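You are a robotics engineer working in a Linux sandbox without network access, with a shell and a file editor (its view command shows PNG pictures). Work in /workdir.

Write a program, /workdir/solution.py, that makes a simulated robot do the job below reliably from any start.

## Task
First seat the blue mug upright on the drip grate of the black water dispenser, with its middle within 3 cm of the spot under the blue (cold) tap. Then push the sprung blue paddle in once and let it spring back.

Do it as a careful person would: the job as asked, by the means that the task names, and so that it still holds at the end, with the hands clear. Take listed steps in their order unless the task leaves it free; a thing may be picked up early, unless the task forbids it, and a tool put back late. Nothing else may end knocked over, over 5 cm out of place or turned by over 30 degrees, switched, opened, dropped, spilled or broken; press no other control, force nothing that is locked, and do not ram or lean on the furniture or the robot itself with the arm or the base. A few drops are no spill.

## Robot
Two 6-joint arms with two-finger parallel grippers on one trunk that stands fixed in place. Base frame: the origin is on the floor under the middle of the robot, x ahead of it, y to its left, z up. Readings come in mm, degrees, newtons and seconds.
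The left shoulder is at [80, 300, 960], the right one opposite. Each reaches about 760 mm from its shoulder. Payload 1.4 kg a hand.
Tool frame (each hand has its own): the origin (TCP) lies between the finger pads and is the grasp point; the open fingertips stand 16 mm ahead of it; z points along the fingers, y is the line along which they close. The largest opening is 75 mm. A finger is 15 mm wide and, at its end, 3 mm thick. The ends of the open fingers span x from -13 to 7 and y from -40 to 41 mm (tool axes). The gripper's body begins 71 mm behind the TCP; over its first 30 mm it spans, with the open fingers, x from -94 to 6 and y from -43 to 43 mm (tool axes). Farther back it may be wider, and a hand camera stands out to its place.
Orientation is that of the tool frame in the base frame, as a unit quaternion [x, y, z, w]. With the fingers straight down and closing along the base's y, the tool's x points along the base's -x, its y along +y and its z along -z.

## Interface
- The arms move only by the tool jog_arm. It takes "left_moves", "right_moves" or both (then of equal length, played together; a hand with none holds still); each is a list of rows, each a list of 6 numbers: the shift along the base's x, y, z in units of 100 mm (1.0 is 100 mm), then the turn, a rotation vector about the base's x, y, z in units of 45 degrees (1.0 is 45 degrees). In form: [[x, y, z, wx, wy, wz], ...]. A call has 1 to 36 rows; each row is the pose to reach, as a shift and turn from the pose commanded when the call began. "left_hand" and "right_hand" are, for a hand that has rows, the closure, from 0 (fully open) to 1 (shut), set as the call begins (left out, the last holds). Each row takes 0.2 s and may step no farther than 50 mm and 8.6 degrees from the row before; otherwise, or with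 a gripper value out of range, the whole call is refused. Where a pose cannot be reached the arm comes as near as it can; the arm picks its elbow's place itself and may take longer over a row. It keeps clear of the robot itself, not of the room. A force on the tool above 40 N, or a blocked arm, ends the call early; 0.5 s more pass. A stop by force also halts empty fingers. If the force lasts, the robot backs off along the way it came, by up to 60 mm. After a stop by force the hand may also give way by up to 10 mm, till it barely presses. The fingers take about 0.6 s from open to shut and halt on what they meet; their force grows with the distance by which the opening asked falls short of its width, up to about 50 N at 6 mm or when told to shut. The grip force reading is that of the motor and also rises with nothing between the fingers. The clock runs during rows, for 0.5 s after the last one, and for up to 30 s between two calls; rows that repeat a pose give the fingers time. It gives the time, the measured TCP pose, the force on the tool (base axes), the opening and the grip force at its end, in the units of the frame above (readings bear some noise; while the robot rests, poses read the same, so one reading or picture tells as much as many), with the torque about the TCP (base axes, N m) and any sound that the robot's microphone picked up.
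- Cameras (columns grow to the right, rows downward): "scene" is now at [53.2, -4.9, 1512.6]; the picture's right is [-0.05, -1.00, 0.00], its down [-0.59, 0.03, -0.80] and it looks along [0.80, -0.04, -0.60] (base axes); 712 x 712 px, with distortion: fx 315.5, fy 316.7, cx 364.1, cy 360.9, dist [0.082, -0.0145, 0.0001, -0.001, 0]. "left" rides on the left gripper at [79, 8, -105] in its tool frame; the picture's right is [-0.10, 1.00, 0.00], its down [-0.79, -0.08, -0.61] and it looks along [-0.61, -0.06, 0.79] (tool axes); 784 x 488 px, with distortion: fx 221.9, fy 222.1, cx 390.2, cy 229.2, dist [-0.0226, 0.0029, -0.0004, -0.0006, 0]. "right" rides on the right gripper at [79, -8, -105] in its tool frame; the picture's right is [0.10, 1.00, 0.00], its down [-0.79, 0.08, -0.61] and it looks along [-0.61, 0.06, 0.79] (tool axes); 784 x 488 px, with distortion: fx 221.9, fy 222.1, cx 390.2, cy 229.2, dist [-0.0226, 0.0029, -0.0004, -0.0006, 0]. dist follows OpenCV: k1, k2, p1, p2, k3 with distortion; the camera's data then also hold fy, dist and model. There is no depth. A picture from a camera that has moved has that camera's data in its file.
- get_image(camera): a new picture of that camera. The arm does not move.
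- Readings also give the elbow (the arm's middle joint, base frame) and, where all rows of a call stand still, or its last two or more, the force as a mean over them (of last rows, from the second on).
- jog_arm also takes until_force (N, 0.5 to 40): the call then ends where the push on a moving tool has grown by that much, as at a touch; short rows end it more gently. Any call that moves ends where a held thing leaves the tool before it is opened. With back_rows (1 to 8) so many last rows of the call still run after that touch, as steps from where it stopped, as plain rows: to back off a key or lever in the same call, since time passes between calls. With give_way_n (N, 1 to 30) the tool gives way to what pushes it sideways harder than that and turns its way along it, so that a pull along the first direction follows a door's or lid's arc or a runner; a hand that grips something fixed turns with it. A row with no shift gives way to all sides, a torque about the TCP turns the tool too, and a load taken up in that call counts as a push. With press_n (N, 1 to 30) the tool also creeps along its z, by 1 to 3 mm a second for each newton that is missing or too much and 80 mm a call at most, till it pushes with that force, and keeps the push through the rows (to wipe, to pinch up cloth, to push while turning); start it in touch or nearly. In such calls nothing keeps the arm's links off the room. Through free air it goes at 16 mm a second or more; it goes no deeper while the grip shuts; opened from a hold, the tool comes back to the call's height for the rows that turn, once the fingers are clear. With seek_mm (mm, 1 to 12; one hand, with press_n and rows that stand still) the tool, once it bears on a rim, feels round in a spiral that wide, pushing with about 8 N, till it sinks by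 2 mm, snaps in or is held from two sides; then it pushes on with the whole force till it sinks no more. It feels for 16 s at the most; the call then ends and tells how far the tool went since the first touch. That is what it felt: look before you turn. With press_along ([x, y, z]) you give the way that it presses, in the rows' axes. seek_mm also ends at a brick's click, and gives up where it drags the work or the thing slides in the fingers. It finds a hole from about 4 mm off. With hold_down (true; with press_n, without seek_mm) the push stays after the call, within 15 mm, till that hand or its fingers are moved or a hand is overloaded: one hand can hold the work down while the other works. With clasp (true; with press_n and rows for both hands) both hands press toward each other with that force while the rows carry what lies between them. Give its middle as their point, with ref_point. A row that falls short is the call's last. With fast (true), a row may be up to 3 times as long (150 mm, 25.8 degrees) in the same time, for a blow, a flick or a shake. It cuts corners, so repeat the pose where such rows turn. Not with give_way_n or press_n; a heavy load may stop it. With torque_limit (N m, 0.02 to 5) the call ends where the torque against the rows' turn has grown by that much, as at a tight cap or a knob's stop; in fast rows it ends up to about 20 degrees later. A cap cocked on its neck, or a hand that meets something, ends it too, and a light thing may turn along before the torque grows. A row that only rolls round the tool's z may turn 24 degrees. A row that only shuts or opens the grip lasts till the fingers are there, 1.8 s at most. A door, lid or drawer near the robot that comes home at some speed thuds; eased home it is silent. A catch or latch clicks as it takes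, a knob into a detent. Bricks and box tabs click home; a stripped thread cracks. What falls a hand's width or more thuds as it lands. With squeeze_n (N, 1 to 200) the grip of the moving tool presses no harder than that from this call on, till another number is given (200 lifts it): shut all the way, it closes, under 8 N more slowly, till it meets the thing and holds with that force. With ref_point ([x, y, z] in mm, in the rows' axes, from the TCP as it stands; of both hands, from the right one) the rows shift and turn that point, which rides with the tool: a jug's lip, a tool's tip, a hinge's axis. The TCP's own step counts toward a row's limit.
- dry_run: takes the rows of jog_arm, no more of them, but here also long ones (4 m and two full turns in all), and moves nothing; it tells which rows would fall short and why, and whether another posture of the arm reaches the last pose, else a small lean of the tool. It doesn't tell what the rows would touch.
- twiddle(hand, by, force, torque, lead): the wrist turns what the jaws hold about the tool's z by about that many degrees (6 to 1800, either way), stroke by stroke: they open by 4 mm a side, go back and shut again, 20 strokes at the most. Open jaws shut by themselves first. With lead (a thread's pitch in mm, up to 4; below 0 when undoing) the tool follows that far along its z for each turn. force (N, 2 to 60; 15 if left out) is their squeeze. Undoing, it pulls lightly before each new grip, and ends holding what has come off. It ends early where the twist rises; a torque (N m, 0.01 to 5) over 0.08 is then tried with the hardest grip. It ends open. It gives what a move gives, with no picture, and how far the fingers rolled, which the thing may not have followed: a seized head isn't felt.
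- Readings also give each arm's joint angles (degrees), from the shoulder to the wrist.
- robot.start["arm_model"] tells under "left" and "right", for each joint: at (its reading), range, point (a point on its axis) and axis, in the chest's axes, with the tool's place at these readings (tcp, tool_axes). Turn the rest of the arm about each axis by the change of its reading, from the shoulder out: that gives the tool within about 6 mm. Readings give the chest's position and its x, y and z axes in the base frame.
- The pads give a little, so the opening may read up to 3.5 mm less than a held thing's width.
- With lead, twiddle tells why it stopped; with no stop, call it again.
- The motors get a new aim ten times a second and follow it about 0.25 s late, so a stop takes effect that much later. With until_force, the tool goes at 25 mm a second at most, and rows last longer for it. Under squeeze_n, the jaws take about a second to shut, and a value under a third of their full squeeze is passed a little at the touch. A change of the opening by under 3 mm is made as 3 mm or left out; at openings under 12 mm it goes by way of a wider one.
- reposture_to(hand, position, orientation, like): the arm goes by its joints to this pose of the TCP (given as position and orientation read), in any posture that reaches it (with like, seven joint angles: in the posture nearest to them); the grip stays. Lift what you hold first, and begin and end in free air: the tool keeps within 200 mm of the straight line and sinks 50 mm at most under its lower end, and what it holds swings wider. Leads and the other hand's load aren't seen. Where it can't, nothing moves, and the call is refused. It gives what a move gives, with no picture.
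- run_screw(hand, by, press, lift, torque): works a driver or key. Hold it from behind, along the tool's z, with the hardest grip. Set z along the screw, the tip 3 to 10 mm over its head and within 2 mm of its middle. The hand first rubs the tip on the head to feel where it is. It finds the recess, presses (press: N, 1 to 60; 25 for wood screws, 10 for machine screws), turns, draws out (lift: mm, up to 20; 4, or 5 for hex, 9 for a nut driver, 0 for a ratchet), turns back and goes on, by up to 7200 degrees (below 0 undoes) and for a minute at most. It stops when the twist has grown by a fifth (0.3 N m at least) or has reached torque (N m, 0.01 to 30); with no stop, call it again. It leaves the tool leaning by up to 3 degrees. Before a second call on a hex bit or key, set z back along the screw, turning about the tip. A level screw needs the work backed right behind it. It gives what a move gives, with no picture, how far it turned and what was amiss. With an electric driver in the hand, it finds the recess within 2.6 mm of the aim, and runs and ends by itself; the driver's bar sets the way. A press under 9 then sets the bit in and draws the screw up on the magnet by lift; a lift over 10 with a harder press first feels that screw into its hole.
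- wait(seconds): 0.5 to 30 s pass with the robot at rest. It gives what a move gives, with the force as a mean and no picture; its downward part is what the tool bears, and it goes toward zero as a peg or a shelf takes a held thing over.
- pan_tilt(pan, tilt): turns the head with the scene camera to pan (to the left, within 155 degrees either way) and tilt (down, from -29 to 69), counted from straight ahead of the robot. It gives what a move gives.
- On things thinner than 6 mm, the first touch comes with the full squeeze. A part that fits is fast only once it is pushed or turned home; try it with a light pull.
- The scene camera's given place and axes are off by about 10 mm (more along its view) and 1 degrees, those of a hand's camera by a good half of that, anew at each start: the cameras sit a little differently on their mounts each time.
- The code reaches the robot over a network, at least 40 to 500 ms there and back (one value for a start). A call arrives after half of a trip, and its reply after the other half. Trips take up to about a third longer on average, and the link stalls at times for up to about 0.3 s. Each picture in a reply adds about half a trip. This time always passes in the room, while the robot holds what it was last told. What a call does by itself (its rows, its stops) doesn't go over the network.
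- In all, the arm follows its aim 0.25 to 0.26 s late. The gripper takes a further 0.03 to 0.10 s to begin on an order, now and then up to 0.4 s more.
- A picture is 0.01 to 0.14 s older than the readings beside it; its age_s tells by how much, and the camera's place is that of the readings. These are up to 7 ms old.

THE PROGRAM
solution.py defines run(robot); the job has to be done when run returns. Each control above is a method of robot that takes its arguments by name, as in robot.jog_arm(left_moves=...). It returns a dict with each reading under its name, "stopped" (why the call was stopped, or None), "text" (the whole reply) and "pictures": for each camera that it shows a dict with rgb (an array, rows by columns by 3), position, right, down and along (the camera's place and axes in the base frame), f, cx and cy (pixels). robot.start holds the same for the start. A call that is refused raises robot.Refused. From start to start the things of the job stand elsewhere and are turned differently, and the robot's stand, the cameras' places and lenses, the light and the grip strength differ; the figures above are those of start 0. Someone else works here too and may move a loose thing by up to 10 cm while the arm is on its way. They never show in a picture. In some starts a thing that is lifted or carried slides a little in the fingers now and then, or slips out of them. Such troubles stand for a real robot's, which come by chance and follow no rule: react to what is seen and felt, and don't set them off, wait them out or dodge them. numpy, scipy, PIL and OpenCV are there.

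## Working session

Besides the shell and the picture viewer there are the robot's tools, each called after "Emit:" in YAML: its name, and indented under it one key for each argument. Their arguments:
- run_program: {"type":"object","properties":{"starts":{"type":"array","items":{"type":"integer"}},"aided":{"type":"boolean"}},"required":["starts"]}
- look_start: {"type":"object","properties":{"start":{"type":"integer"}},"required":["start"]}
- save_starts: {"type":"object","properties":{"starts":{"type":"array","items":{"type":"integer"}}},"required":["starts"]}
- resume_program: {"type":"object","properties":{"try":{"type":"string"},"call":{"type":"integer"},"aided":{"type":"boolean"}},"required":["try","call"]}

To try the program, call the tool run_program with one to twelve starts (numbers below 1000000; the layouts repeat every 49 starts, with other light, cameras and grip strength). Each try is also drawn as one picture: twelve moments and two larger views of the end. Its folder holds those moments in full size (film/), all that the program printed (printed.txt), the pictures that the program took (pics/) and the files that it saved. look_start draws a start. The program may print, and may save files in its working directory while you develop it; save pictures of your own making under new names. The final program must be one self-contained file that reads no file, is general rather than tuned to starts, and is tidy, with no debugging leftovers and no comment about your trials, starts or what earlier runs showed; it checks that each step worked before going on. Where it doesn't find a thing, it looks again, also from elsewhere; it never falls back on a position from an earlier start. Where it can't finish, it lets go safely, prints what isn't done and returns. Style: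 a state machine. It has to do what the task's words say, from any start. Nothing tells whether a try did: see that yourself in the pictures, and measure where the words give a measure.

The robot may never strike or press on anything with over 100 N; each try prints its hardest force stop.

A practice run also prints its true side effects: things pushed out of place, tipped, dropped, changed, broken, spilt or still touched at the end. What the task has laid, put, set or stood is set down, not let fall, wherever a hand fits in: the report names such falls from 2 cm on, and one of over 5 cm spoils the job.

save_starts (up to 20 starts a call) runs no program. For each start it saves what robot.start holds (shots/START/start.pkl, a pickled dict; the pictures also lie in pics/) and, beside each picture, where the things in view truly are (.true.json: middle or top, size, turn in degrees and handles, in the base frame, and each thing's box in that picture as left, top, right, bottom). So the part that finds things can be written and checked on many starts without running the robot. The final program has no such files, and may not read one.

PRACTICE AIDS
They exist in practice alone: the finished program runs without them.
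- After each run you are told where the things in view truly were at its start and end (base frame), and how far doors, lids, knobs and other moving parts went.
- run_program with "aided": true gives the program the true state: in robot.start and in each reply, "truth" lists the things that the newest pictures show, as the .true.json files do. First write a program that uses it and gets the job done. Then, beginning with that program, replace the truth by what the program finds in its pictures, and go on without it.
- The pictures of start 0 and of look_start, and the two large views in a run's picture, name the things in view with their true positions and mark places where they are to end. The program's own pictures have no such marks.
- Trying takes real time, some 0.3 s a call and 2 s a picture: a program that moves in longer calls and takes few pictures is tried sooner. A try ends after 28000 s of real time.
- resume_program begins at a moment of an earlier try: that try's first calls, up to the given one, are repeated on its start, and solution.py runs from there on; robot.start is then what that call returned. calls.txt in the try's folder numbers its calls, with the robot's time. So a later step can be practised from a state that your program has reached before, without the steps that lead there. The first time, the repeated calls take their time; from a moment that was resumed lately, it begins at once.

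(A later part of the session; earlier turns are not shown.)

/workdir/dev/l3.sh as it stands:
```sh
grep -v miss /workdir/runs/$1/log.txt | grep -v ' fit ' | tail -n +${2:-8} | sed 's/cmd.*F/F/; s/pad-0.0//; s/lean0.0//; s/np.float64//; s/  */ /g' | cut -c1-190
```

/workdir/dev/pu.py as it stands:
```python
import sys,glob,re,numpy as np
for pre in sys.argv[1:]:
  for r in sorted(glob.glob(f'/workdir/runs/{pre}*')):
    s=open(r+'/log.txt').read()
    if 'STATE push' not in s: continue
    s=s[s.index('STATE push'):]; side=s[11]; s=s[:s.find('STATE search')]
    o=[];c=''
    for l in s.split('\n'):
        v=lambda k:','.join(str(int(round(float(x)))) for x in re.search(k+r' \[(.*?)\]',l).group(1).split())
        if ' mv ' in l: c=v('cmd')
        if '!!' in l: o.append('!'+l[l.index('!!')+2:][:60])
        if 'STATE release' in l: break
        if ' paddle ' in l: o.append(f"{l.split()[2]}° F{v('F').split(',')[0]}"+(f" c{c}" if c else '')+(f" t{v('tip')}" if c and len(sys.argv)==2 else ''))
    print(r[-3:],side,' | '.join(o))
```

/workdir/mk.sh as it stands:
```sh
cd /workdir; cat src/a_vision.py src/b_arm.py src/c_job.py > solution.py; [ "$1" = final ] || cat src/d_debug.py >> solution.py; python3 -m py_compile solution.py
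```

```bash
cd /workdir && sh mk.sh && tail -40 runs/045_start215/printed.txt | cut -c1-400; ls runs/045_start215
```

```text
Done: the mug stands under the cold tap, and the paddle was pushed once.
calls.txt
dbg001.jpg
dbg002.jpg
dbg003.jpg
dbg004.jpg
dbg005.jpg
dbg006.jpg
dbg007.jpg
dbg008.jpg
dbg009.jpg
dbg010.jpg
dbg011.jpg
dbg012.jpg
dbg013.jpg
dbg014.jpg
dbg015.jpg
dbg016.jpg
dbg017.jpg
dbg018.jpg
dbg019.jpg
dbg020.jpg
dbg021.jpg
dbg022.jpg
dbg023.jpg
dbg024.jpg
dbg025.jpg
dbg026.jpg
dbg027.jpg
dbg028.jpg
dbg029.jpg
dbg030.jpg
dbg031.jpg
dbg032.jpg
dbg033.jpg
dbg034.jpg
dbg035.jpg
dbg036.jpg
dbg037.jpg
dbg038.jpg
dbg039.jpg
dbg040.jpg
dbg041.jpg
dbg042.jpg
film
film.png
fit001.pkl
fit002.pkl
fit003.pkl
fit004.pkl
fit005.pkl
fit006.pkl
fit007.pkl
fit008.pkl
fit009.pkl
fit010.pkl
fit011.pkl
fit012.pkl
fit013.pkl
fit014.pkl
fit015.pkl
fit016.pkl
fit017.pkl
fit018.pkl
fit019.pkl
fit020.pkl
fit021.pkl
fit022.pkl
fit023.pkl
fit024.pkl
fit025.pkl
fit026.pkl
fit027.pkl
fit028.pkl
fit029.pkl
fit030.pkl
fit031.pkl
fit032.pkl
fit033.pkl
fit034.pkl
fit035.pkl
fit036.pkl
fit037.pkl
fit038.pkl
fit039.pkl
fit040.pkl
fit041.pkl
fit042.pkl
log.txt
moves.pkl
pics
printed.txt
solution.py
```

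Emit:
run_program:
  starts: [0,25,150,233,237]
  aided: true

```text
start 0: the program ran to its end; ended at 94 s after 70 calls; force stops 0; side effects: none; picture: runs/046_start0/film.png
truly, at the start (base frame, mm): mug middle [600.0, 87.0, 968.0], turned -92.0 degrees; cold water drip grate top [766.0, -4.0, 961.0], turned -92.0 degrees; cold water paddle middle [712.0, -2.0, 1184.0], turned to -0.0 degrees (shut 0.0, open 9.0); cup lid middle [761.0, 330.0, 932.0], turned 95.0 degrees; cup lid middle [761.0, 330.0, 941.0], turned 20.0 degrees; cup lid middle [761.0, 330.0, 949.0], turned 132.0 degrees; cup lid middle [761.0, 330.0, 958.0], turned 78.0 degrees; cup lid middle [761.0, 330.0, 967.0], turned 164.0 degrees; cup lid middle [761.0, 330.0, 976.0], turned -162.0 degrees; cup lid middle [761.0, 330.0, 985.0], turned -62.0 degrees; cup lid middle [761.0, 330.0, 994.0], turned -161.0 degrees; cup lid middle [761.0, 330.0, 1003.0], turned -136.0 degrees; coffee drawer middle [757.0, -275.0, 755.0], slid to 0.0 (shut 0.0, open 360.0); cup lid middle [761.0, 330.0, 1012.0], turned 125.0 degrees; cup lid middle [761.0, 330.0, 1021.0], turned -132.0 degrees; cup lid middle [761.0, 330.0, 1030.0], turned 97.0 degrees
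truly, at the end (base frame, mm): mug middle [757.0, -5.0, 1008.0], turned 161.0 degrees; cold water drip grate top [766.0, -4.0, 961.0], turned -92.0 degrees; cold water paddle middle [712.0, -2.0, 1184.0], turned to -0.0 degrees (shut 0.0, open 9.0)
truly, parts that move: cold water paddle turns from 0 (shut) to 9 (open) degrees: -0 at the start, -0 to 9 on the way, -0 at the end; coffee drawer slides from 0 (shut) to 360 (open) mm: 0 at the start, 0 to 0 on the way, 0 at the end; hot water paddle turns from 0 (shut) to 9 (open) degrees: -0 at the start, -0 to -0 on the way, -0 at the end; hot water safety key slides from 0 (shut) to 3 (open) mm: -0 at the start, -0 to -0 on the way, -0 at the end; cup drawer slides from 0 (shut) to 360 (open) mm: 0 at the start, 0 to 0 on the way, 0 at the end; carafe regular key slides from 0 (shut) to 3 (open) mm: -0 at the start, -0 to -0 on the way, -0 at the end; large regular key slides from 0 (shut) to 3 (open) mm: -0 at the start, -0 to -0 on the way, -0 at the end; small regular key slides from 0 (shut) to 3 (open) mm: -0 at the start, -0 to -0 on the way, -0 at the end
Done: the mug stands under the cold tap, and the paddle was pushed once.

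start 25: the program ran to its end; ended at 195 s after 138 calls; force stops 0; side effects: staff mug tipped; picture: runs/046_start25/film.png
truly, at the start (base frame, mm): mug middle [687.0, -97.0, 977.0], turned -85.0 degrees; cold water drip grate top [818.0, 231.0, 969.0], turned -85.0 degrees; cold water paddle middle [764.0, 227.0, 1193.0], turned to -0.0 degrees (shut 0.0, open 9.0); cup drawer middle [805.0, 403.0, 764.0], slid to 0.0 (shut 0.0, open 360.0)
truly, at the end (base frame, mm): mug middle [701.0, 328.0, 960.0], turned 94.0 degrees; cold water drip grate top [818.0, 231.0, 969.0], turned -85.0 degrees; cold water paddle middle [764.0, 227.0, 1193.0], turned to -0.0 degrees (shut 0.0, open 9.0)
truly, parts that move: cold water paddle turns from 0 (shut) to 9 (open) degrees: -0 at the start, -0 to -0 on the way, -0 at the end; cup drawer slides from 0 (shut) to 360 (open) mm: 0 at the start, 0 to 0 on the way, 0 at the end; hot water paddle turns from 0 (shut) to 9 (open) degrees: -0 at the start, -0 to -0 on the way, -0 at the end; hot water safety key slides from 0 (shut) to 3 (open) mm: -0 at the start, -0 to -0 on the way, -0 at the end; carafe regular key slides from 0 (shut) to 3 (open) mm: -0 at the start, -0 to -0 on the way, -0 at the end; large regular key slides from 0 (shut) to 3 (open) mm: -0 at the start, -0 to -0 on the way, -0 at the end; small regular key slides from 0 (shut) to 3 (open) mm: -0 at the start, -0 to -0 on the way, -0 at the end; coffee stop key slides from 0 (shut) to 3 (open) mm: -0 at the start, -0 to -0 on the way, -0 at the end
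Move interrupted (stopped in row 1 (left hand): the held thing left the tool; the commanded pose is now the measured one).
Not done: seating the mug and pushing the paddle (no upright mug is in sight).

start 150: the program ran to its end; ended at 83 s after 58 calls; force stops 0; side effects: none; picture: runs/046_start150/film.png
truly, at the start (base frame, mm): mug middle [595.0, 60.0, 978.0], turned -89.0 degrees; cold water drip grate top [731.0, 14.0, 971.0], turned -89.0 degrees; cold water paddle middle [677.0, 13.0, 1194.0], turned to -0.0 degrees (shut 0.0, open 9.0); cup lid middle [707.0, 348.0, 942.0], turned 99.0 degrees; cup lid middle [707.0, 348.0, 950.0], turned 23.0 degrees; cup lid middle [707.0, 348.0, 959.0], turned 135.0 degrees; cup lid middle [707.0, 348.0, 968.0], turned 82.0 degrees; cup lid middle [707.0, 348.0, 977.0], turned 168.0 degrees; cup lid middle [707.0, 348.0, 986.0], turned -159.0 degrees; cup lid middle [707.0, 348.0, 995.0], turned -58.0 degrees; cup lid middle [707.0, 348.0, 1004.0], turned -158.0 degrees; cup lid middle [707.0, 348.0, 1013.0], turned -132.0 degrees; cup lid middle [707.0, 348.0, 1022.0], turned 129.0 degrees; cup lid middle [707.0, 348.0, 1031.0], turned -129.0 degrees; cup lid middle [707.0, 348.0, 1039.0], turned 100.0 degrees; cup lid middle [707.0, 348.0, 1048.0], turned 172.0 degrees
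truly, at the end (base frame, mm): mug middle [718.0, 19.0, 1018.0], turned 175.0 degrees; cold water drip grate top [731.0, 14.0, 971.0], turned -89.0 degrees; cold water paddle middle [677.0, 13.0, 1194.0], turned to -0.0 degrees (shut 0.0, open 9.0); cup lid middle [707.0, 348.0, 1084.0], turned -24.0 degrees; cup lid middle [707.0, 348.0, 1075.0], turned -171.0 degrees; cup lid middle [707.0, 348.0, 1066.0], turned -168.0 degrees; cup lid middle [707.0, 348.0, 1057.0], turned 59.0 degrees; cup lid middle [707.0, 348.0, 1048.0], turned 172.0 degrees; cup lid middle [707.0, 348.0, 1039.0], turned 100.0 degrees; cup lid middle [707.0, 348.0, 1031.0], turned -129.0 degrees; cup lid middle [707.0, 348.0, 1022.0], turned 129.0 degrees; cup lid middle [707.0, 348.0, 1013.0], turned -132.0 degrees; cup lid middle [707.0, 348.0, 1004.0], turned -158.0 degrees; cup lid middle [707.0, 348.0, 995.0], turned -58.0 degrees; cup lid middle [707.0, 348.0, 986.0], turned -159.0 degrees; cup lid middle [707.0, 348.0, 977.0], turned 168.0 degrees
truly, parts that move: cold water paddle turns from 0 (shut) to 9 (open) degrees: -0 at the start, -0 to 8 on the way, -0 at the end; coffee drawer slides from 0 (shut) to 360 (open) mm: 0 at the start, 0 to 0 on the way, 0 at the end; hot water paddle turns from 0 (shut) to 9 (open) degrees: -0 at the start, -0 to -0 on the way, -0 at the end; hot water safety key slides from 0 (shut) to 3 (open) mm: -0 at the start, -0 to -0 on the way, -0 at the end; carafe regular key slides from 0 (shut) to 3 (open) mm: -0 at the start, -0 to -0 on the way, -0 at the end; large regular key slides from 0 (shut) to 3 (open) mm: -0 at the start, -0 to -0 on the way, -0 at the end; cup drawer slides from 0 (shut) to 360 (open) mm: 0 at the start, 0 to 0 on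 the way, 0 at the end; small regular key slides from 0 (shut) to 3 (open) mm: -0 at the start, -0 to -0 on the way, -0 at the end
Done: the mug stands under the cold tap, and the paddle was pushed once.

start 233: the program ran to its end; ended at 95 s after 60 calls; force stops 0; side effects: none; picture: runs/046_start233/film.png
truly, at the start (base frame, mm): mug middle [554.0, 49.0, 964.0], turned -96.0 degrees; cold water drip grate top [672.0, -7.0, 957.0], turned -96.0 degrees; cold water paddle middle [618.0, -1.0, 1181.0], turned to -0.0 degrees (shut 0.0, open 9.0); cup lid middle [691.0, 327.0, 928.0], turned 91.0 degrees; cup lid middle [691.0, 327.0, 937.0], turned 16.0 degrees; cup lid middle [691.0, 327.0, 946.0], turned 128.0 degrees; cup lid middle [691.0, 327.0, 955.0], turned 74.0 degrees; cup lid middle [691.0, 327.0, 964.0], turned 160.0 degrees; cup lid middle [691.0, 327.0, 972.0], turned -166.0 degrees; cup lid middle [691.0, 327.0, 981.0], turned -66.0 degrees; cup lid middle [691.0, 327.0, 990.0], turned -165.0 degrees; cup lid middle [691.0, 327.0, 999.0], turned -140.0 degrees; cup lid middle [691.0, 327.0, 1008.0], turned 121.0 degrees; cup lid middle [691.0, 327.0, 1017.0], turned -136.0 degrees; cup lid middle [691.0, 327.0, 1026.0], turned 93.0 degrees; cup lid middle [691.0, 327.0, 1035.0], turned 164.0 degrees
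truly, at the end (base frame, mm): mug middle [666.0, -4.0, 1004.0], turned -176.0 degrees; cold water paddle middle [618.0, -1.0, 1181.0], turned to -0.0 degrees (shut 0.0, open 9.0); stirrer pot middle [594.0, -591.0, 984.0], turned -116.0 degrees; cup lid middle [691.0, 327.0, 1071.0], turned -32.0 degrees; cup lid middle [691.0, 327.0, 1062.0], turned -179.0 degrees; cup lid middle [691.0, 327.0, 1053.0], turned -175.0 degrees; cup lid middle [691.0, 327.0, 1044.0], turned 51.0 degrees; cup lid middle [691.0, 327.0, 1035.0], turned 164.0 degrees; cup lid middle [691.0, 327.0, 1026.0], turned 93.0 degrees; cup lid middle [691.0, 327.0, 1017.0], turned -136.0 degrees; cup lid middle [691.0, 327.0, 1008.0], turned 121.0 degrees; cup lid middle [691.0, 327.0, 999.0], turned -140.0 degrees; cup lid middle [691.0, 327.0, 990.0], turned -165.0 degrees; cup lid middle [691.0, 327.0, 981.0], turned -66.0 degrees; coffee stop key middle [579.0, -337.0, 1357.0], slid to -0.0 (shut 0.0, open 3.0); cup lid middle [691.0, 327.0, 972.0], turned -166.0 degrees
truly, parts that move: cold water paddle turns from 0 (shut) to 9 (open) degrees: -0 at the start, -0 to 8.5 on the way, -0 at the end; coffee drawer slides from 0 (shut) to 360 (open) mm: 0 at the start, 0 to 0 on the way, 0 at the end; coffee stop key slides from 0 (shut) to 3 (open) mm: -0 at the start, -0 to -0 on the way, -0 at the end; hot water paddle turns from 0 (shut) to 9 (open) degrees: -0 at the start, -0 to -0 on the way, -0 at the end; hot water safety key slides from 0 (shut) to 3 (open) mm: -0 at the start, -0 to -0 on the way, -0 at the end; carafe regular key slides from 0 (shut) to 3 (open) mm: -0 at the start, -0 to -0 on the way, -0 at the end; large regular key slides from 0 (shut) to 3 (open) mm: -0 at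 the start, -0 to -0 on the way, -0 at the end; cup drawer slides from 0 (shut) to 360 (open) mm: 0 at the start, 0 to 0 on the way, 0 at the end
Done: the mug stands under the cold tap, and the paddle was pushed once.

start 237: the program ran to its end; ended at 91 s after 57 calls; force stops 0; side effects: none; picture: runs/046_start237/film.png
truly, at the start (base frame, mm): mug middle [645.0, 76.0, 982.0], turned -83.0 degrees; cold water drip grate top [787.0, -49.0, 974.0], turned -83.0 degrees; cold water paddle middle [733.0, -56.0, 1198.0], turned to -0.0 degrees (shut 0.0, open 9.0); cup lid middle [730.0, 280.0, 945.0], turned 104.0 degrees; cup lid middle [730.0, 280.0, 954.0], turned 29.0 degrees; cup lid middle [730.0, 280.0, 963.0], turned 141.0 degrees; cup lid middle [730.0, 280.0, 972.0], turned 87.0 degrees; cup lid middle [730.0, 280.0, 981.0], turned 173.0 degrees; cup lid middle [730.0, 280.0, 990.0], turned -153.0 degrees; cup lid middle [730.0, 280.0, 998.0], turned -53.0 degrees; cup lid middle [730.0, 280.0, 1007.0], turned -152.0 degrees; cup lid middle [730.0, 280.0, 1016.0], turned -127.0 degrees; cup lid middle [730.0, 280.0, 1025.0], turned 134.0 degrees; cup lid middle [730.0, 280.0, 1034.0], turned -123.0 degrees; cup lid middle [730.0, 280.0, 1043.0], turned 106.0 degrees; cup lid middle [730.0, 280.0, 1052.0], turned 177.0 degrees
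truly, at the end (base frame, mm): mug middle [766.0, -53.0, 1022.0], turned -157.0 degrees; cold water drip grate top [787.0, -49.0, 974.0], turned -83.0 degrees; cold water paddle middle [733.0, -56.0, 1198.0], turned to -0.0 degrees (shut 0.0, open 9.0)
truly, parts that move: cold water paddle turns from 0 (shut) to 9 (open) degrees: -0 at the start, -0 to 9 on the way, -0 at the end; coffee drawer slides from 0 (shut) to 360 (open) mm: 0 at the start, 0 to 0 on the way, 0 at the end; hot water paddle turns from 0 (shut) to 9 (open) degrees: -0 at the start, -0 to -0 on the way, -0 at the end; hot water safety key slides from 0 (shut) to 3 (open) mm: -0 at the start, -0 to -0 on the way, -0 at the end; carafe regular key slides from 0 (shut) to 3 (open) mm: -0 at the start, -0 to -0 on the way, -0 at the end; large regular key slides from 0 (shut) to 3 (open) mm: -0 at the start, -0 to -0 on the way, -0 at the end; cup drawer slides from 0 (shut) to 360 (open) mm: 0 at the start, 0 to 0 on the way, 0 at the end; small regular key slides from 0 (shut) to 3 (open) mm: -0 at the start, -0 to -0 on the way, -0 at the end
Done: the mug stands under the cold tap, and the paddle was pushed once.
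```

```bash
cd /workdir && python3 dev/pu.py 046; sh dev/l3.sh 046_start25 1 | grep -n -i "left the tool" ; sh dev/l3.sh 046_start25 1 | grep STATE
```

```text
rt0 l -0.4° F-9 | ! None ['heard: thud'] | 8.9° F-30 c7,0,-4 t16,-1,-2
150 l -0.1° F-10 | 8.2° F-24 c13,1,-2 t15,-1,-3
233 r 0.2° F-5 | 9.0° F-14 c18,0,-4 t17,0,4
237 r 0.2° F-6 | ! None ['heard: thud'] | 9.1° F-21 c7,-1,-6 t17,0,-2
142:[154.2] !! stopped in row 1 (left hand): the held thing left the tool; the commanded pose is now the measured one ['stopped in row 1 (left hand): the held thing left the tool; the commanded 
[0.0] STATE survey None | true [-159.1 -296.3] z-40 a-90 tilt0 
[8.2] STATE search right | true [-159.1 -296.3] z-40 a-90 tilt0 
[8.2] STATE decide right | true [-159.1 -296.3] z-40 a-90 tilt0 
[15.0] STATE turn_mug right ((-105.01916593394901), 0.25, 56, (65, 5), 14) | true [-159.1 -296.3] z-40 a-90 tilt0 
[33.0] STATE decide right | true [-136.5 -219.1] z-40 a-167 tilt0 
[40.8] STATE turn_mug left ((-28.161208673481383), 0.12, 56, (35, 20), 14) | true [-136.5 -219.1] z-40 a-167 tilt0 
[55.8] STATE decide left | true [-128. -208.9] z-40 a165 tilt0 
[55.8] STATE grasp left | true [-128. -208.9] z-40 a165 tilt0 
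[63.7] STATE lift left | true [-127.1 -210.7] z-40 a166 tilt0 
[65.5] STATE carry left [-8. 6. 0.] a170 | true [-127. -209.7] z-31 a166 tilt1 
[68.8] STATE recover left | true [-127.2 -115.3] z-46 a160 tilt16 
[77.1] STATE look_again left | true [-136.3 -119.9] z-40 a165 tilt0 
[79.5] STATE decide left | true [-136.3 -119.9] z-40 a165 tilt0 
[79.5] STATE grasp left | true [-136.3 -119.9] z-40 a165 tilt0 
[87.4] STATE lift left | true [-133.4 -120.5] z-40 a164 tilt0 
[89.2] STATE carry left [-8. 3. 0.] a170 | true [-134.4 -121.4] z-33 a164 tilt1 
[92.0] STATE recover left | true [-130.2 -70.5] z-45 a161 tilt19 
[100.8] STATE look_again left | true [-135.6 -66.7] z-40 a165 tilt0 
[103.5] STATE decide left | true [-135.6 -66.7] z-40 a165 tilt0 
[103.5] STATE grasp left | true [-135.6 -66.7] z-40 a165 tilt0 
[111.3] STATE lift left | true [-133.7 -67.2] z-40 a164 tilt0 
[113.1] STATE carry left [-8. 0. 0.] a170 | true [-133.7 -67.2] z-31 a164 tilt1 
[117.6] STATE recover left | true [-118.4 2.3] z-45 a169 tilt61 
[129.5] STATE look_again left | true [-153.8 10.1] z-40 a168 tilt0 
[132.2] STATE decide left | true [-153.8 10.1] z-40 a168 tilt0 
[132.2] STATE grasp left | true [-153.8 10.1] z-40 a168 tilt0 
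[134.1] STATE look_again left | true [-111.2 -31.4] z-40 a172 tilt0 
[137.2] STATE decide left | true [-111.2 -31.4] z-40 a172 tilt0 
[137.2] STATE grasp left | true [-111.2 -31.4] z-40 a172 tilt0 
[146.8] STATE lift left | true [-110.2 -31.5] z-40 a172 tilt0 
[148.7] STATE carry left [-8. 3. 0.] a175 | true [-107.3 -32.1] z-26 a171 tilt0 
[153.1] STATE recover left | true [-116.7 -5.9] z-43 a150 tilt86 
[154.2] STATE recover left | true [-108.4 87.8] z-70 a89 tilt89 
[156.4] STATE look_again left | true [-108.4 87.8] z-70 a89 tilt89 
[158.9] STATE search left | true [-108.4 87.8] z-70 a89 tilt89 
```

View /workdir/runs/046_start25/film.png

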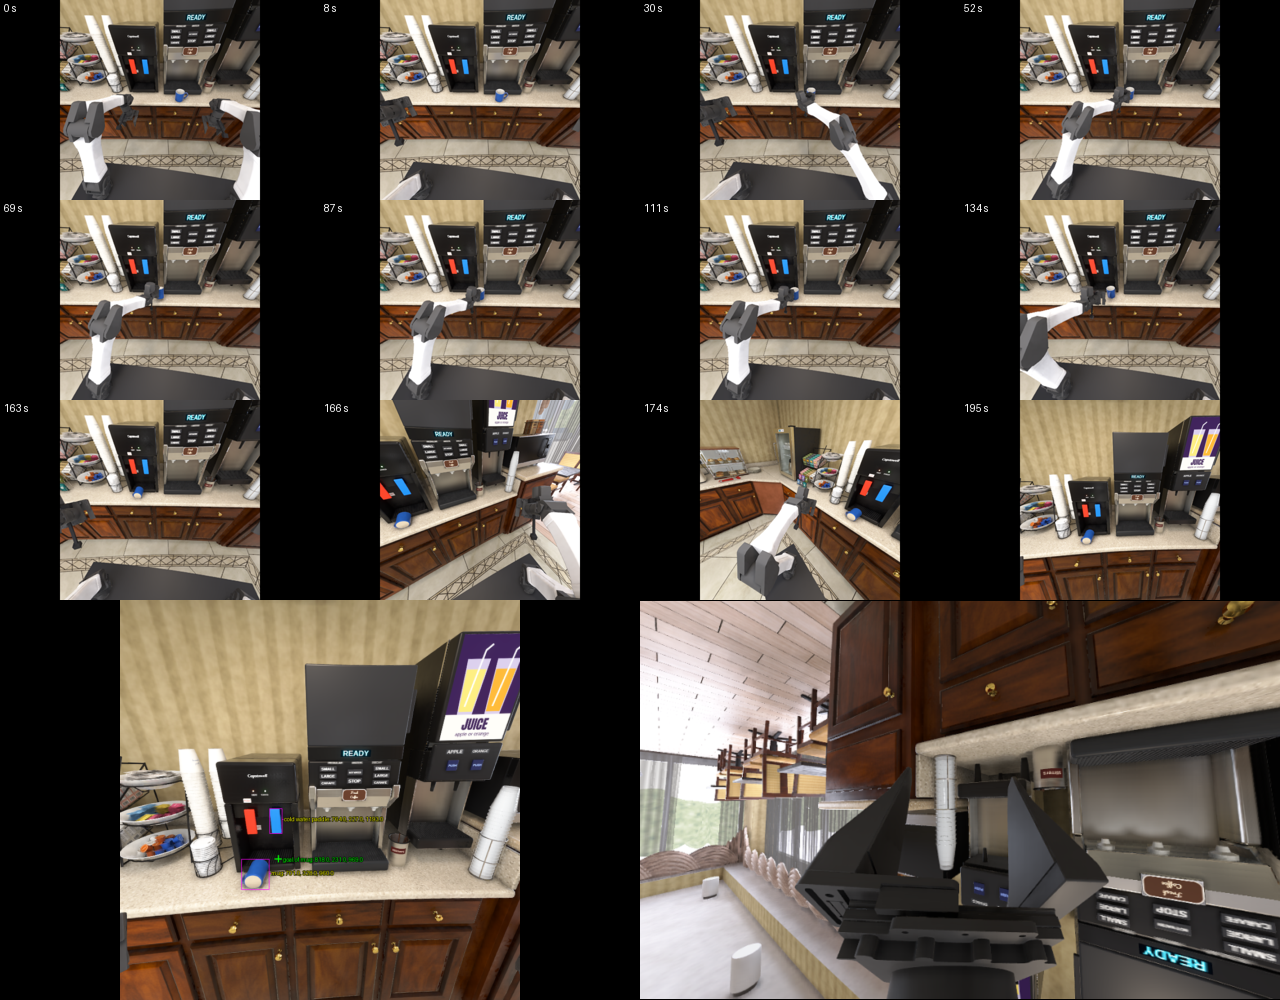

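```bash
cd /workdir && sh dev/l3.sh 046_start25 1 | sed -n 48,146p | cut -c1-175
```

```text
[70.6] mv l 1 [-175.1 -95.1 45.3] y-13 p16 reach97 clr73 F [-2.5 -0.1 -3. ] w 13.6 | true [-127.2 -115.3] z-46 a160 tilt16 
[71.6] mv l 2 [-173.1 -96.3 44.1] y-13 p16 reach95 clr71 F [-3.4 0.8 1.6] w 13.6 | true [-125.3 -116.4] z-46 a160 tilt16 
[72.8] mv l 3 [-172.6 -96.5 44.3] y-13 p16 reach95 clr71 F [-4.4 2.1 0.7] w 14.1 | true [-124.3 -116.5] z-46 a160 tilt16 
[74.8] mv l 7 [-196. -106.5 24.9] y-14 p16 reach117 clr55 F [ 7.4 -2.3 1.3] w 14.1 | true [-136.2 -118.9] z-40 a165 tilt1 
[75.7] mv l 1 [-196. -107. 24.6] y-14 p16 reach117 clr55 F [ 1.6 -0.4 -0.1] w 14.1 | true [-136.2 -118.9] z-40 a165 tilt1 
[77.1] mv l 3 [-195.9 -106.8 24.6] y-14 p16 reach117 clr55 F [0.4 0.1 0.1] w 36.1 
[77.1] STATE look_again left | true [-136.3 -119.9] z-40 a165 tilt0 
[78.5] mv l 4 [-254.6 -92.2 23.7] y-14 p16 reach124 clr60 F [ 6.3 -2.4 -0.2] w 36.1 
[79.5] mv l 2 [-282.9 -86.4 62.1] y-14 p25 reach128 clr103 F [ 0.1 1.1 -3. ] w 75.0 
[79.5] see True [-135.2 -121.8 -40. ] a165 e [ 10. -12.2 11.2 -3.7 -0.8 0.1] | true [-136.3 -119.9] z-40 a165 tilt0 
[79.5] STATE decide left | true [-136.3 -119.9] z-40 a165 tilt0 
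[79.5] STATE grasp left | true [-136.3 -119.9] z-40 a165 tilt0 
[81.2] mv l 3 [-243.7 -92.8 38.7] y-15 p24 reach128 clr69 F [-5.6 0.8 0.2] w 75.0 
[81.2] see True [-134.4 -121.6 -40. ] a165 e [ 9.3 -13.8 11.9 -3.8 -0.8 -0.3] | true [-136.3 -119.9] z-40 a165 tilt0 
[83.8] mv l 7 [-191.8 -106.2 11.3] y-15 p17 reach116 clr41 F [-6.2 2.5 -0.3] w 75.0 
[83.8] see True [-134.1 -122.2 -40. ] a165 e [ 8.7 -14.2 12. -3.9 -0.8 -0.7] | true [-136.3 -119.9] z-40 a165 tilt0 
[85.3] mv l 2 [-185.4 -108.7 11.7] y-15 p17 reach109 clr42 F [-6.4 2.8 -0.5] w 75.0 
[85.3] see True [-133.8 -122.2 -40. ] a165 e [ 9.1 -14.3 12.1 -3.8 -0.7 -0.5] | true [-136.3 -119.9] z-40 a165 tilt0 
[87.4] mv l 3 [-184.7 -108.2 12.1] y-15 p17 reach108 clr42 F [-6. 1.4 0. ] w 12.3 
[87.4] STATE lift left | true [-133.4 -120.5] z-40 a164 tilt0 
[89.2] mv l 6 [-184.3 -107.8 22.4] y-15 p18 reach103 clr52 F [ 1.1 -0.7 -5.5] w 12.3 | true [-134.4 -121.4] z-33 a164 tilt1 
[89.2] hold True [-138.5 -121.4 -30.8] a165 lean1.5 inhand [-0.6 0.3 0.7 0.4 0.1 0.9] e [ 5.7 -14.1 11.7 -3.7 0.4 -0.9] | true [-134.4 -121.4] z-33 a164 tilt1 
[89.2] STATE carry left [-8. 3. 0.] a170 | true [-134.4 -121.4] z-33 a164 tilt1 
[90.8] mv l 1 [-186.1 -108.8 26.8] y-16 p17 reach103 clr57 F [-0.5 0.8 -4.4] w 12.3 | true [-131.5 -121.6] z-27 a164 tilt0 
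[92.0] mv l 3 [-178. -54.2 46.4] y-14 p14 reach118 clr73 F [10.3 -4.3 -1.5] w 13.4 | true [-130.2 -70.5] z-45 a161 tilt19 
[92.0] hold False [-148.8 -70.5 -28.7] a166 lean19.1 inhand [ 26.1 8.7 -25.8 2.9 -22.1 0.7] e [ 7.7 -14.4 12.8 -3.8 0. -1.1] | true [-130.2 -70.5] z-45 a161 tilt19 
[92.0] STATE recover left | true [-130.2 -70.5] z-45 a161 tilt19 
[92.0] hold False [-149.1 -70.7 -28.7] a166 lean19.4 inhand [ 26.2 8.8 -25.9 3. -22.3 0.7] e [ 7.6 -14.5 12.9 -3.9 0. -1.1] | true [-130.2 -70.5] z-45 a161 tilt19 
[94.0] mv l 1 [-171.6 -49.4 47.3] y-14 p15 reach113 clr68 F [-5.2 1.5 -0.7] w 13.4 | true [-126.8 -65.8] z-45 a161 tilt19 
[95.2] mv l 3 [-168.5 -53.9 46.9] y-14 p15 reach106 clr67 F [-7.5 3.5 -1.8] w 13.4 | true [-121.7 -65.9] z-45 a162 tilt20 
[96.4] mv l 3 [-168.6 -54.2 47.1] y-14 p15 reach106 clr67 F [-3.5 2. 1.1] w 13.9 | true [-121.8 -66.9] z-45 a162 tilt20 
[98.6] mv l 8 [-196.1 -55. 22.9] y-14 p16 reach130 clr53 F [ 0.5 -0.4 1.4] w 13.9 | true [-135.6 -66.7] z-40 a165 tilt0 
[99.4] mv l 1 [-195.5 -54. 22.7] y-14 p16 reach130 clr53 F [-6.8 1.5 -0.1] w 13.9 | true [-135.6 -66.7] z-40 a165 tilt0 
[100.8] mv l 3 [-195.8 -54.5 22.8] y-14 p16 reach130 clr53 F [-1.5 0.8 -0.3] w 35.9 
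[100.8] STATE look_again left | true [-135.6 -66.7] z-40 a165 tilt0 
[102.5] mv l 5 [-253.5 -39.6 24.4] y-14 p16 reach120 clr60 F [ 5.9 -1.7 -0.5] w 35.9 
[103.5] mv l 2 [-283. -33.5 59.7] y-14 p25 reach139 clr101 F [ 1.3 0.4 -2.8] w 74.8 
[103.5] see True [-135.4 -66.8 -40. ] a166 e [ 11.2 -10.2 11.3 -3.7 -1. 0.1] | true [-135.6 -66.7] z-40 a165 tilt0 
[103.5] STATE decide left | true [-135.6 -66.7] z-40 a165 tilt0 
[103.5] STATE grasp left | true [-135.6 -66.7] z-40 a165 tilt0 
[105.2] mv l 3 [-244.4 -38.5 40.5] y-14 p23 reach144 clr71 F [-8.1 1.8 -2.1] w 74.8 
[105.2] see True [-135.2 -66. -40. ] a166 e [ 10. -11.3 12. -3.7 -0.9 -0.2] | true [-135.6 -66.7] z-40 a165 tilt0 
[107.7] mv l 7 [-193.9 -50.7 14.4] y-14 p17 reach133 clr44 F [-5. 0.6 -0.2] w 74.8 
[107.7] see True [-134.6 -68.7 -40. ] a165 e [ 9.7 -14.1 12.7 -3.8 -1.1 -0.7] | true [-135.6 -66.7] z-40 a165 tilt0 
[109.2] mv l 2 [-185. -54.8 12.2] y-15 p17 reach126 clr42 F [-2.9 1.1 0.2] w 74.8 
[109.2] see True [-134.4 -68.8 -40. ] a165 e [ 10.1 -14.4 12.3 -3.8 -1. -0.5] | true [-135.6 -66.7] z-40 a165 tilt0 
[111.3] mv l 3 [-185. -54.8 10.5] y-15 p18 reach126 clr40 F [-4.6 0.6 1.3] w 12.1 
[111.3] STATE lift left | true [-133.7 -67.2] z-40 a164 tilt0 
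[113.1] mv l 6 [-184.6 -54.2 22.7] y-15 p18 reach120 clr52 F [-0.1 -1. -5.3] w 12.1 | true [-133.7 -67.2] z-31 a164 tilt1 
[113.1] hold True [-136.5 -68. -29.4] a165 lean0.6 inhand [-1.5 0.8 2.9 0.7 1.4 0.4] e [ 8.3 -14.3 11.1 -3.7 -0.1 -0.5] | true [-133.7 -67.2] z-31 a164 tilt1 
[113.1] STATE carry left [-8. 0. 0.] a170 | true [-133.7 -67.2] z-31 a164 tilt1 
[114.7] mv l 1 [-184.1 -55.5 29.4] y-15 p18 reach117 clr59 F [ 5.7 -1.1 -4.8] w 12.1 | true [-130.6 -66.5] z-22 a164 tilt0 
[115.9] mv l 3 [-176.2 11.4 25.4] y-10 p18 reach126 clr55 F [ 3.3 -1.1 -3.3] w 12.1 | true [-120.1 4.8] z-29 a170 tilt2 
[115.9] hold True [-125.9 4.4 -25.7] a170 lean2.8 inhand [ 0.7 0.3 0.7 0.5 -1.2 0.2] e [ 9.3 -13.1 12.7 -3.7 -0.1 -0.3] | true [-120.1 4.8] z-29 a170 tilt2 
[117.6] mv l 3 [-152.8 8.5 89.5] y-10 p12 reach99 clr76 F [ 1.7 -0.7 -1.3] w 13.9 | true [-118.4 2.3] z-45 a169 tilt61 
[117.6] hold False [-172.6 11.1 -7.4] a173 lean61.6 inhand [ 78.8 0.3 -46.4 -0.8 -65.8 1.4] e [ 8.6 -13.9 15.9 -3.8 0.3 -1. ] | true [-118.4 2.3] z-45 a169 tilt61 
[117.6] STATE recover left | true [-118.4 2.3] z-45 a169 tilt61 
[117.6] hold False [-170.9 11.6 -8. ] a174 lean61.0 inhand [ 79. 0.2 -46.5 -1.3 -65.8 1.9] e [ 9.5 -13.5 15.6 -3.9 -0.2 -1.3] | true [-118.4 2.3] z-45 a169 tilt61 
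[119.8] mv l 1 [-129.8 4. 98.2] y-11 p11 reach79 clr69 F [-10.4 2.2 -2. ] w 13.6 | true [-95.7 -2.7] z-39 a169 tilt60 
[121.0] mv l 3 [-130. 4.9 97.4] y-11 p10 reach83 clr66 F [ 5.7 -2.4 3. ] w 13.6 | true [-94.8 -3.1] z-39 a168 tilt60 
[122.2] mv l 3 [-129.9 5.1 97.2] y-12 p10 reach83 clr65 F [ 2.9 -1.6 1.8] w 13.9 | true [-94.8 -3.4] z-39 a167 tilt60 
[127.3] mv l 22 [-232.9 25.7 37.9] y-12 p16 reach124 clr69 F [ 5.7 -0.9 -2.1] w 13.9 | true [-154.8 11.2] z-41 a168 tilt1 
[128.1] mv l 1 [-232.8 24.8 37.6] y-12 p16 reach124 clr68 F [-2.7 0.9 -1.2] w 13.9 | true [-154.8 11.2] z-41 a168 tilt1 
[129.5] mv l 3 [-232.8 25.1 37.7] y-12 p16 reach124 clr68 F [-2. 0. -0.7] w 35.9 
[129.5] STATE look_again left | true [-153.8 10.1] z-40 a168 tilt0 
[131.2] mv l 5 [-289.7 35.5 39.7] y-12 p15 reach119 clr92 F [ 7.3 -1.8 0.4] w 35.9 
[132.2] mv l 2 [-318.7 41.3 75.3] y-13 p25 reach154 clr135 F [-1. 0.7 -3. ] w 74.8 
[132.2] see True [-154.4 9.1 -40. ] a168 e [ 12. -10.6 12. -3.8 -1.4 -0. ] | true [-153.8 10.1] z-40 a168 tilt0 
[132.2] STATE decide left | true [-153.8 10.1] z-40 a168 tilt0 
[132.2] STATE grasp left | true [-153.8 10.1] z-40 a168 tilt0 
[134.1] mv l 4 [-262.4 32.7 38.3] y-12 p23 reach155 clr74 F [-5.4 1.2 -0.5] w 74.8 
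[134.1] see True [-110.3 -32. -40. ] a173 e [ 12.1 -11.3 12. -3.5 -1.2 0.4] | true [-111.2 -31.4] z-40 a172 tilt0 
[134.1] STATE look_again left | true [-111.2 -31.4] z-40 a172 tilt0 
[136.2] mv l 5 [-321.3 43.3 37.6] y-11 p24 reach156 clr110 F [ 4.9 -1.7 1.5] w 74.8 
[137.2] mv l 2 [-351.9 49.5 72.4] y-11 p25 reach151 clr156 F [ 0.2 -0.4 -2.4] w 74.8 
[137.2] see True [-109.8 -32.6 -40. ] a172 e [ 12.3 -11. 10.6 -3.8 -1.5 -0.1] | true [-111.2 -31.4] z-40 a172 tilt0 
[137.2] STATE decide left | true [-111.2 -31.4] z-40 a172 tilt0 
[137.2] STATE grasp left | true [-111.2 -31.4] z-40 a172 tilt0 
[140.4] mv l 10 [-223.4 -17.1 41.5] y-8 p23 reach133 clr71 F [ 2.4 -1.1 2.1] w 74.8 
[140.4] see True [-111.1 -32. -40. ] a173 e [ 12. -10.5 11.9 -3.7 -1.4 -0. ] | true [-111.2 -31.4] z-40 a172 tilt0 
[142.9] mv l 7 [-172.4 -24.4 11.7] y-7 p17 reach123 clr42 F [-7.4 1.6 -0.4] w 74.8 
[142.9] see True [-110. -32.2 -40. ] a172 e [ 11.5 -13. 12.2 -3.9 -1.6 -0.9] | true [-111.2 -31.4] z-40 a172 tilt0 
[144.5] mv l 2 [-163. -24.1 11.9] y-8 p17 reach114 clr42 F [-7. 1.3 -0.4] w 74.8 
[144.5] see True [-109.8 -31.6 -40. ] a173 e [ 12.2 -12.3 11.9 -4.1 -1.9 -1.2] | true [-111.2 -31.4] z-40 a172 tilt0 
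[146.8] mv l 3 [-162.5 -23. 10. ] y-9 p17 reach114 clr40 F [-5.4 1.9 -0.5] w 12.1 
[146.8] STATE lift left | true [-110.2 -31.5] z-40 a172 tilt0 
[148.7] mv l 6 [-159.3 -23.4 26.4] y-9 p16 reach107 clr55 F [-1.5 0.7 -6.6] w 12.1 | true [-107.3 -32.1] z-26 a171 tilt0 
[148.7] hold True [-108.9 -33.6 -24.7] a173 lean1.0 inhand [-1.2 0.5 3. 0.4 1.4 0.5] e [ 10.4 -15.1 10.3 -3.6 -0.8 -0.4] | true [-107.3 -32.1] z-26 a171 tilt0 
[148.7] STATE carry left [-8. 3. 0.] a175 | true [-107.3 -32.1] z-26 a171 tilt0 
[150.4] mv l 2 [-186.3 -23.5 27.9] y-7 p18 reach126 clr58 F [11.4 -2.6 -3.2] w 12.1 | true [-131.8 -25.6] z-23 a172 tilt1 
[151.5] mv l 2 [-177.5 8.5 29.3] y-5 p19 reach124 clr59 F [-10.3 3. -5.5] w 12.1 | true [-122.8 7.4] z-21 a174 tilt1 
[151.5] hold True [-124.9 5. -19.1] a175 lean0.6 inhand [-1.4 0.4 2.9 0.3 1.7 0.4] e [ 10.8 -13.7 12. -3.6 -1.2 -0.2] | true [-122.8 7.4] z-20 a174 tilt1 
[153.1] mv l 2 [-153.3 5.8 86.8] y-5 p16 reach86 clr83 F [-7.7 1.6 -1.6] w 6.4 | true [-116.7 -5.9] z-43 a150 tilt86 
[153.1] STATE recover left | true [-116.7 -5.9] z-43 a150 tilt86 
[154.2] !! stopped in row 1 (left hand): the held thing left the tool; the commanded pose is now the measured one ['stopped in row 1 (left hand): the held thing left the tool;
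[154.2] STATE recover left | true [-108.4 87.8] z-70 a89 tilt89 
[155.0] mv l 1 [-150. 4.6 94.5] y-5 p14 reach87 clr83 F [ 6.5 -1.8 1.5] w 0.0 | true [-108.4 87.8] z-70 a89 tilt89 
[156.4] mv l 3 [-150.1 4.7 94.2] y-5 p14 reach87 clr83 F [ 2.4 -0.9 -0.6] w 36.1 
[156.4] STATE look_again left | true [-108.4 87.8] z-70 a89 tilt89 
```

```bash
cd /workdir && cat dev/sum.py; for r in runs/*; do n=$(grep -c 'STATE recover' $r/log.txt 2>/dev/null); l=$(grep -c 'STATE lift' $r/log.txt 2>/dev/null); [ "$n" != "0" ] && [ -n "$n" ] && echo $r rec $n lifts $l; done; ls runs | wc -l; cat src/e_slip.py; cat src/e_exp.py | cut -c1-200
```

```text
# one-line-per-state summary of runs with the given prefix
import re,glob,sys,numpy as np
f=lambda s:np.array(s.split(),float)
for r in sorted(glob.glob(f'/workdir/runs/{sys.argv[1]}*/log.txt')):
    o=[]
    for l in open(r):
        if m:=re.search(r'STATE (\w+) (\w)',l):
            if m[1] not in('decide','survey'): o.append(m[1][:5]+('.'+m[2] if m[1] in('turn_mug','grasp','aim') else ''))
        elif m:=re.search(r'(see|hold) (True|False) \[(.*?)\] a(\S+) lean(\S+)',l):
            t=re.search(r'true \[(.*?)\] z(\S+) a(\S+) tilt(\d+)',l)
            s='' if m[2]=='True' else 'NO'
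            if t:
                e=f(m[3])-np.r_[f(t[1]),float(t[2])]
                if abs(e).max()>6: s+='e'+','.join(str(int(x)) for x in e)
                if int(t[4])>3: s+=f't{t[4]}'
            else: s+=','.join(str(int(x)) for x in f(m[3]))+(f' l{m[5]}' if float(m[5])>3 else '')
            o.append(f'({s})' if s else '.')
        elif m:=re.search(r' paddle (\S+)',l): o.append('p'+m[1])
        elif '!!' in l: o.append('!!'+l.split('!!')[1].replace('None','').strip()[:45])
        elif 'END' in l: o.append(re.sub(' +',' ',l.strip()))
    print(r.split('/')[3],*o,'\n')
runs/011_start0 rec 5 lifts 1
runs/013_start0 rec 2 lifts 3
runs/017_start24 rec 1 lifts 3
runs/017_start7 rec 1 lifts 2
runs/019_start24 rec 1 lifts 0
runs/020_start24 rec 2 lifts 2
runs/023_start150 rec 14 lifts 2
runs/023_start175 rec 1 lifts 1
runs/029_start150 rec 2 lifts 1
runs/030_start172 rec 1 lifts 2
runs/031_start227 rec 1 lifts 2
runs/031_start237 rec 1 lifts 2
runs/031_start244 rec 1 lifts 2
runs/032_start68 rec 2 lifts 2
runs/046_start25 rec 5 lifts 4
101
def experiment(j,a,robot):
    a.command=a.read().shifted(np.array([6.1,-.5,26]));a.load=1.0
    j.survey=j.recover; j.run()

match_scene=_ms
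def run(robot):
    global PINCH
    j=Job(robot);_J.append(j);_truth(robot.start)
    st=j.survey
    while st!=j.grasp: st=st()
    arm=j.arm;home=Pose(np.r_[-140,j.mug.p[1:]],j.mug.R);rng=np.random.default_rng(int(j.frame.p[0]*100))
    out=open('pinch.txt','w')
    for k in range(30):
        r,z,p=rng.uniform(48,61),rng.uniform(43,59),17
        PINCH=Pose(np.array([r,0.,z]),pointing(180.,p))
        if j.grasp()!=j.lift: print(r,z,p,0,'no grasp',file=out);j.look_again();continue
        m=j.mug;w=arm.opening()
        at=j.held.inverse()
        arm.follow([j.hand_for(m.shifted(14*Z))],2.5,load=1.0,learn=False)
        def tilt():
            _truth(j.link.readings);return _T['mug']['tilt'],round(j.link.readings[arm.side+'_finger_force'])
        o=[tilt()]
        for sq in(36,26,19,10,7):
            if o[-1][0]>4: break
            j.link.call('jog_arm',**{arm.side+'_moves':[[0]*6]*3,arm.side+'_hand':1,'squeeze_n':sq});o.append(tilt())
        print(round(at.p[0],1),round(at.p[2],1),round(dip(at),1),w,o,file=out,flush=True)
        j.link.call('jog_arm',**{arm.side+'_moves':[[0]*6],arm.side+'_hand':1,'squeeze_n':200})
        arm.follow([j.hand_for(home.shifted(6*Z))],10,learn=False)
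        j.put(home);j.mug=home;j.look_again()
```

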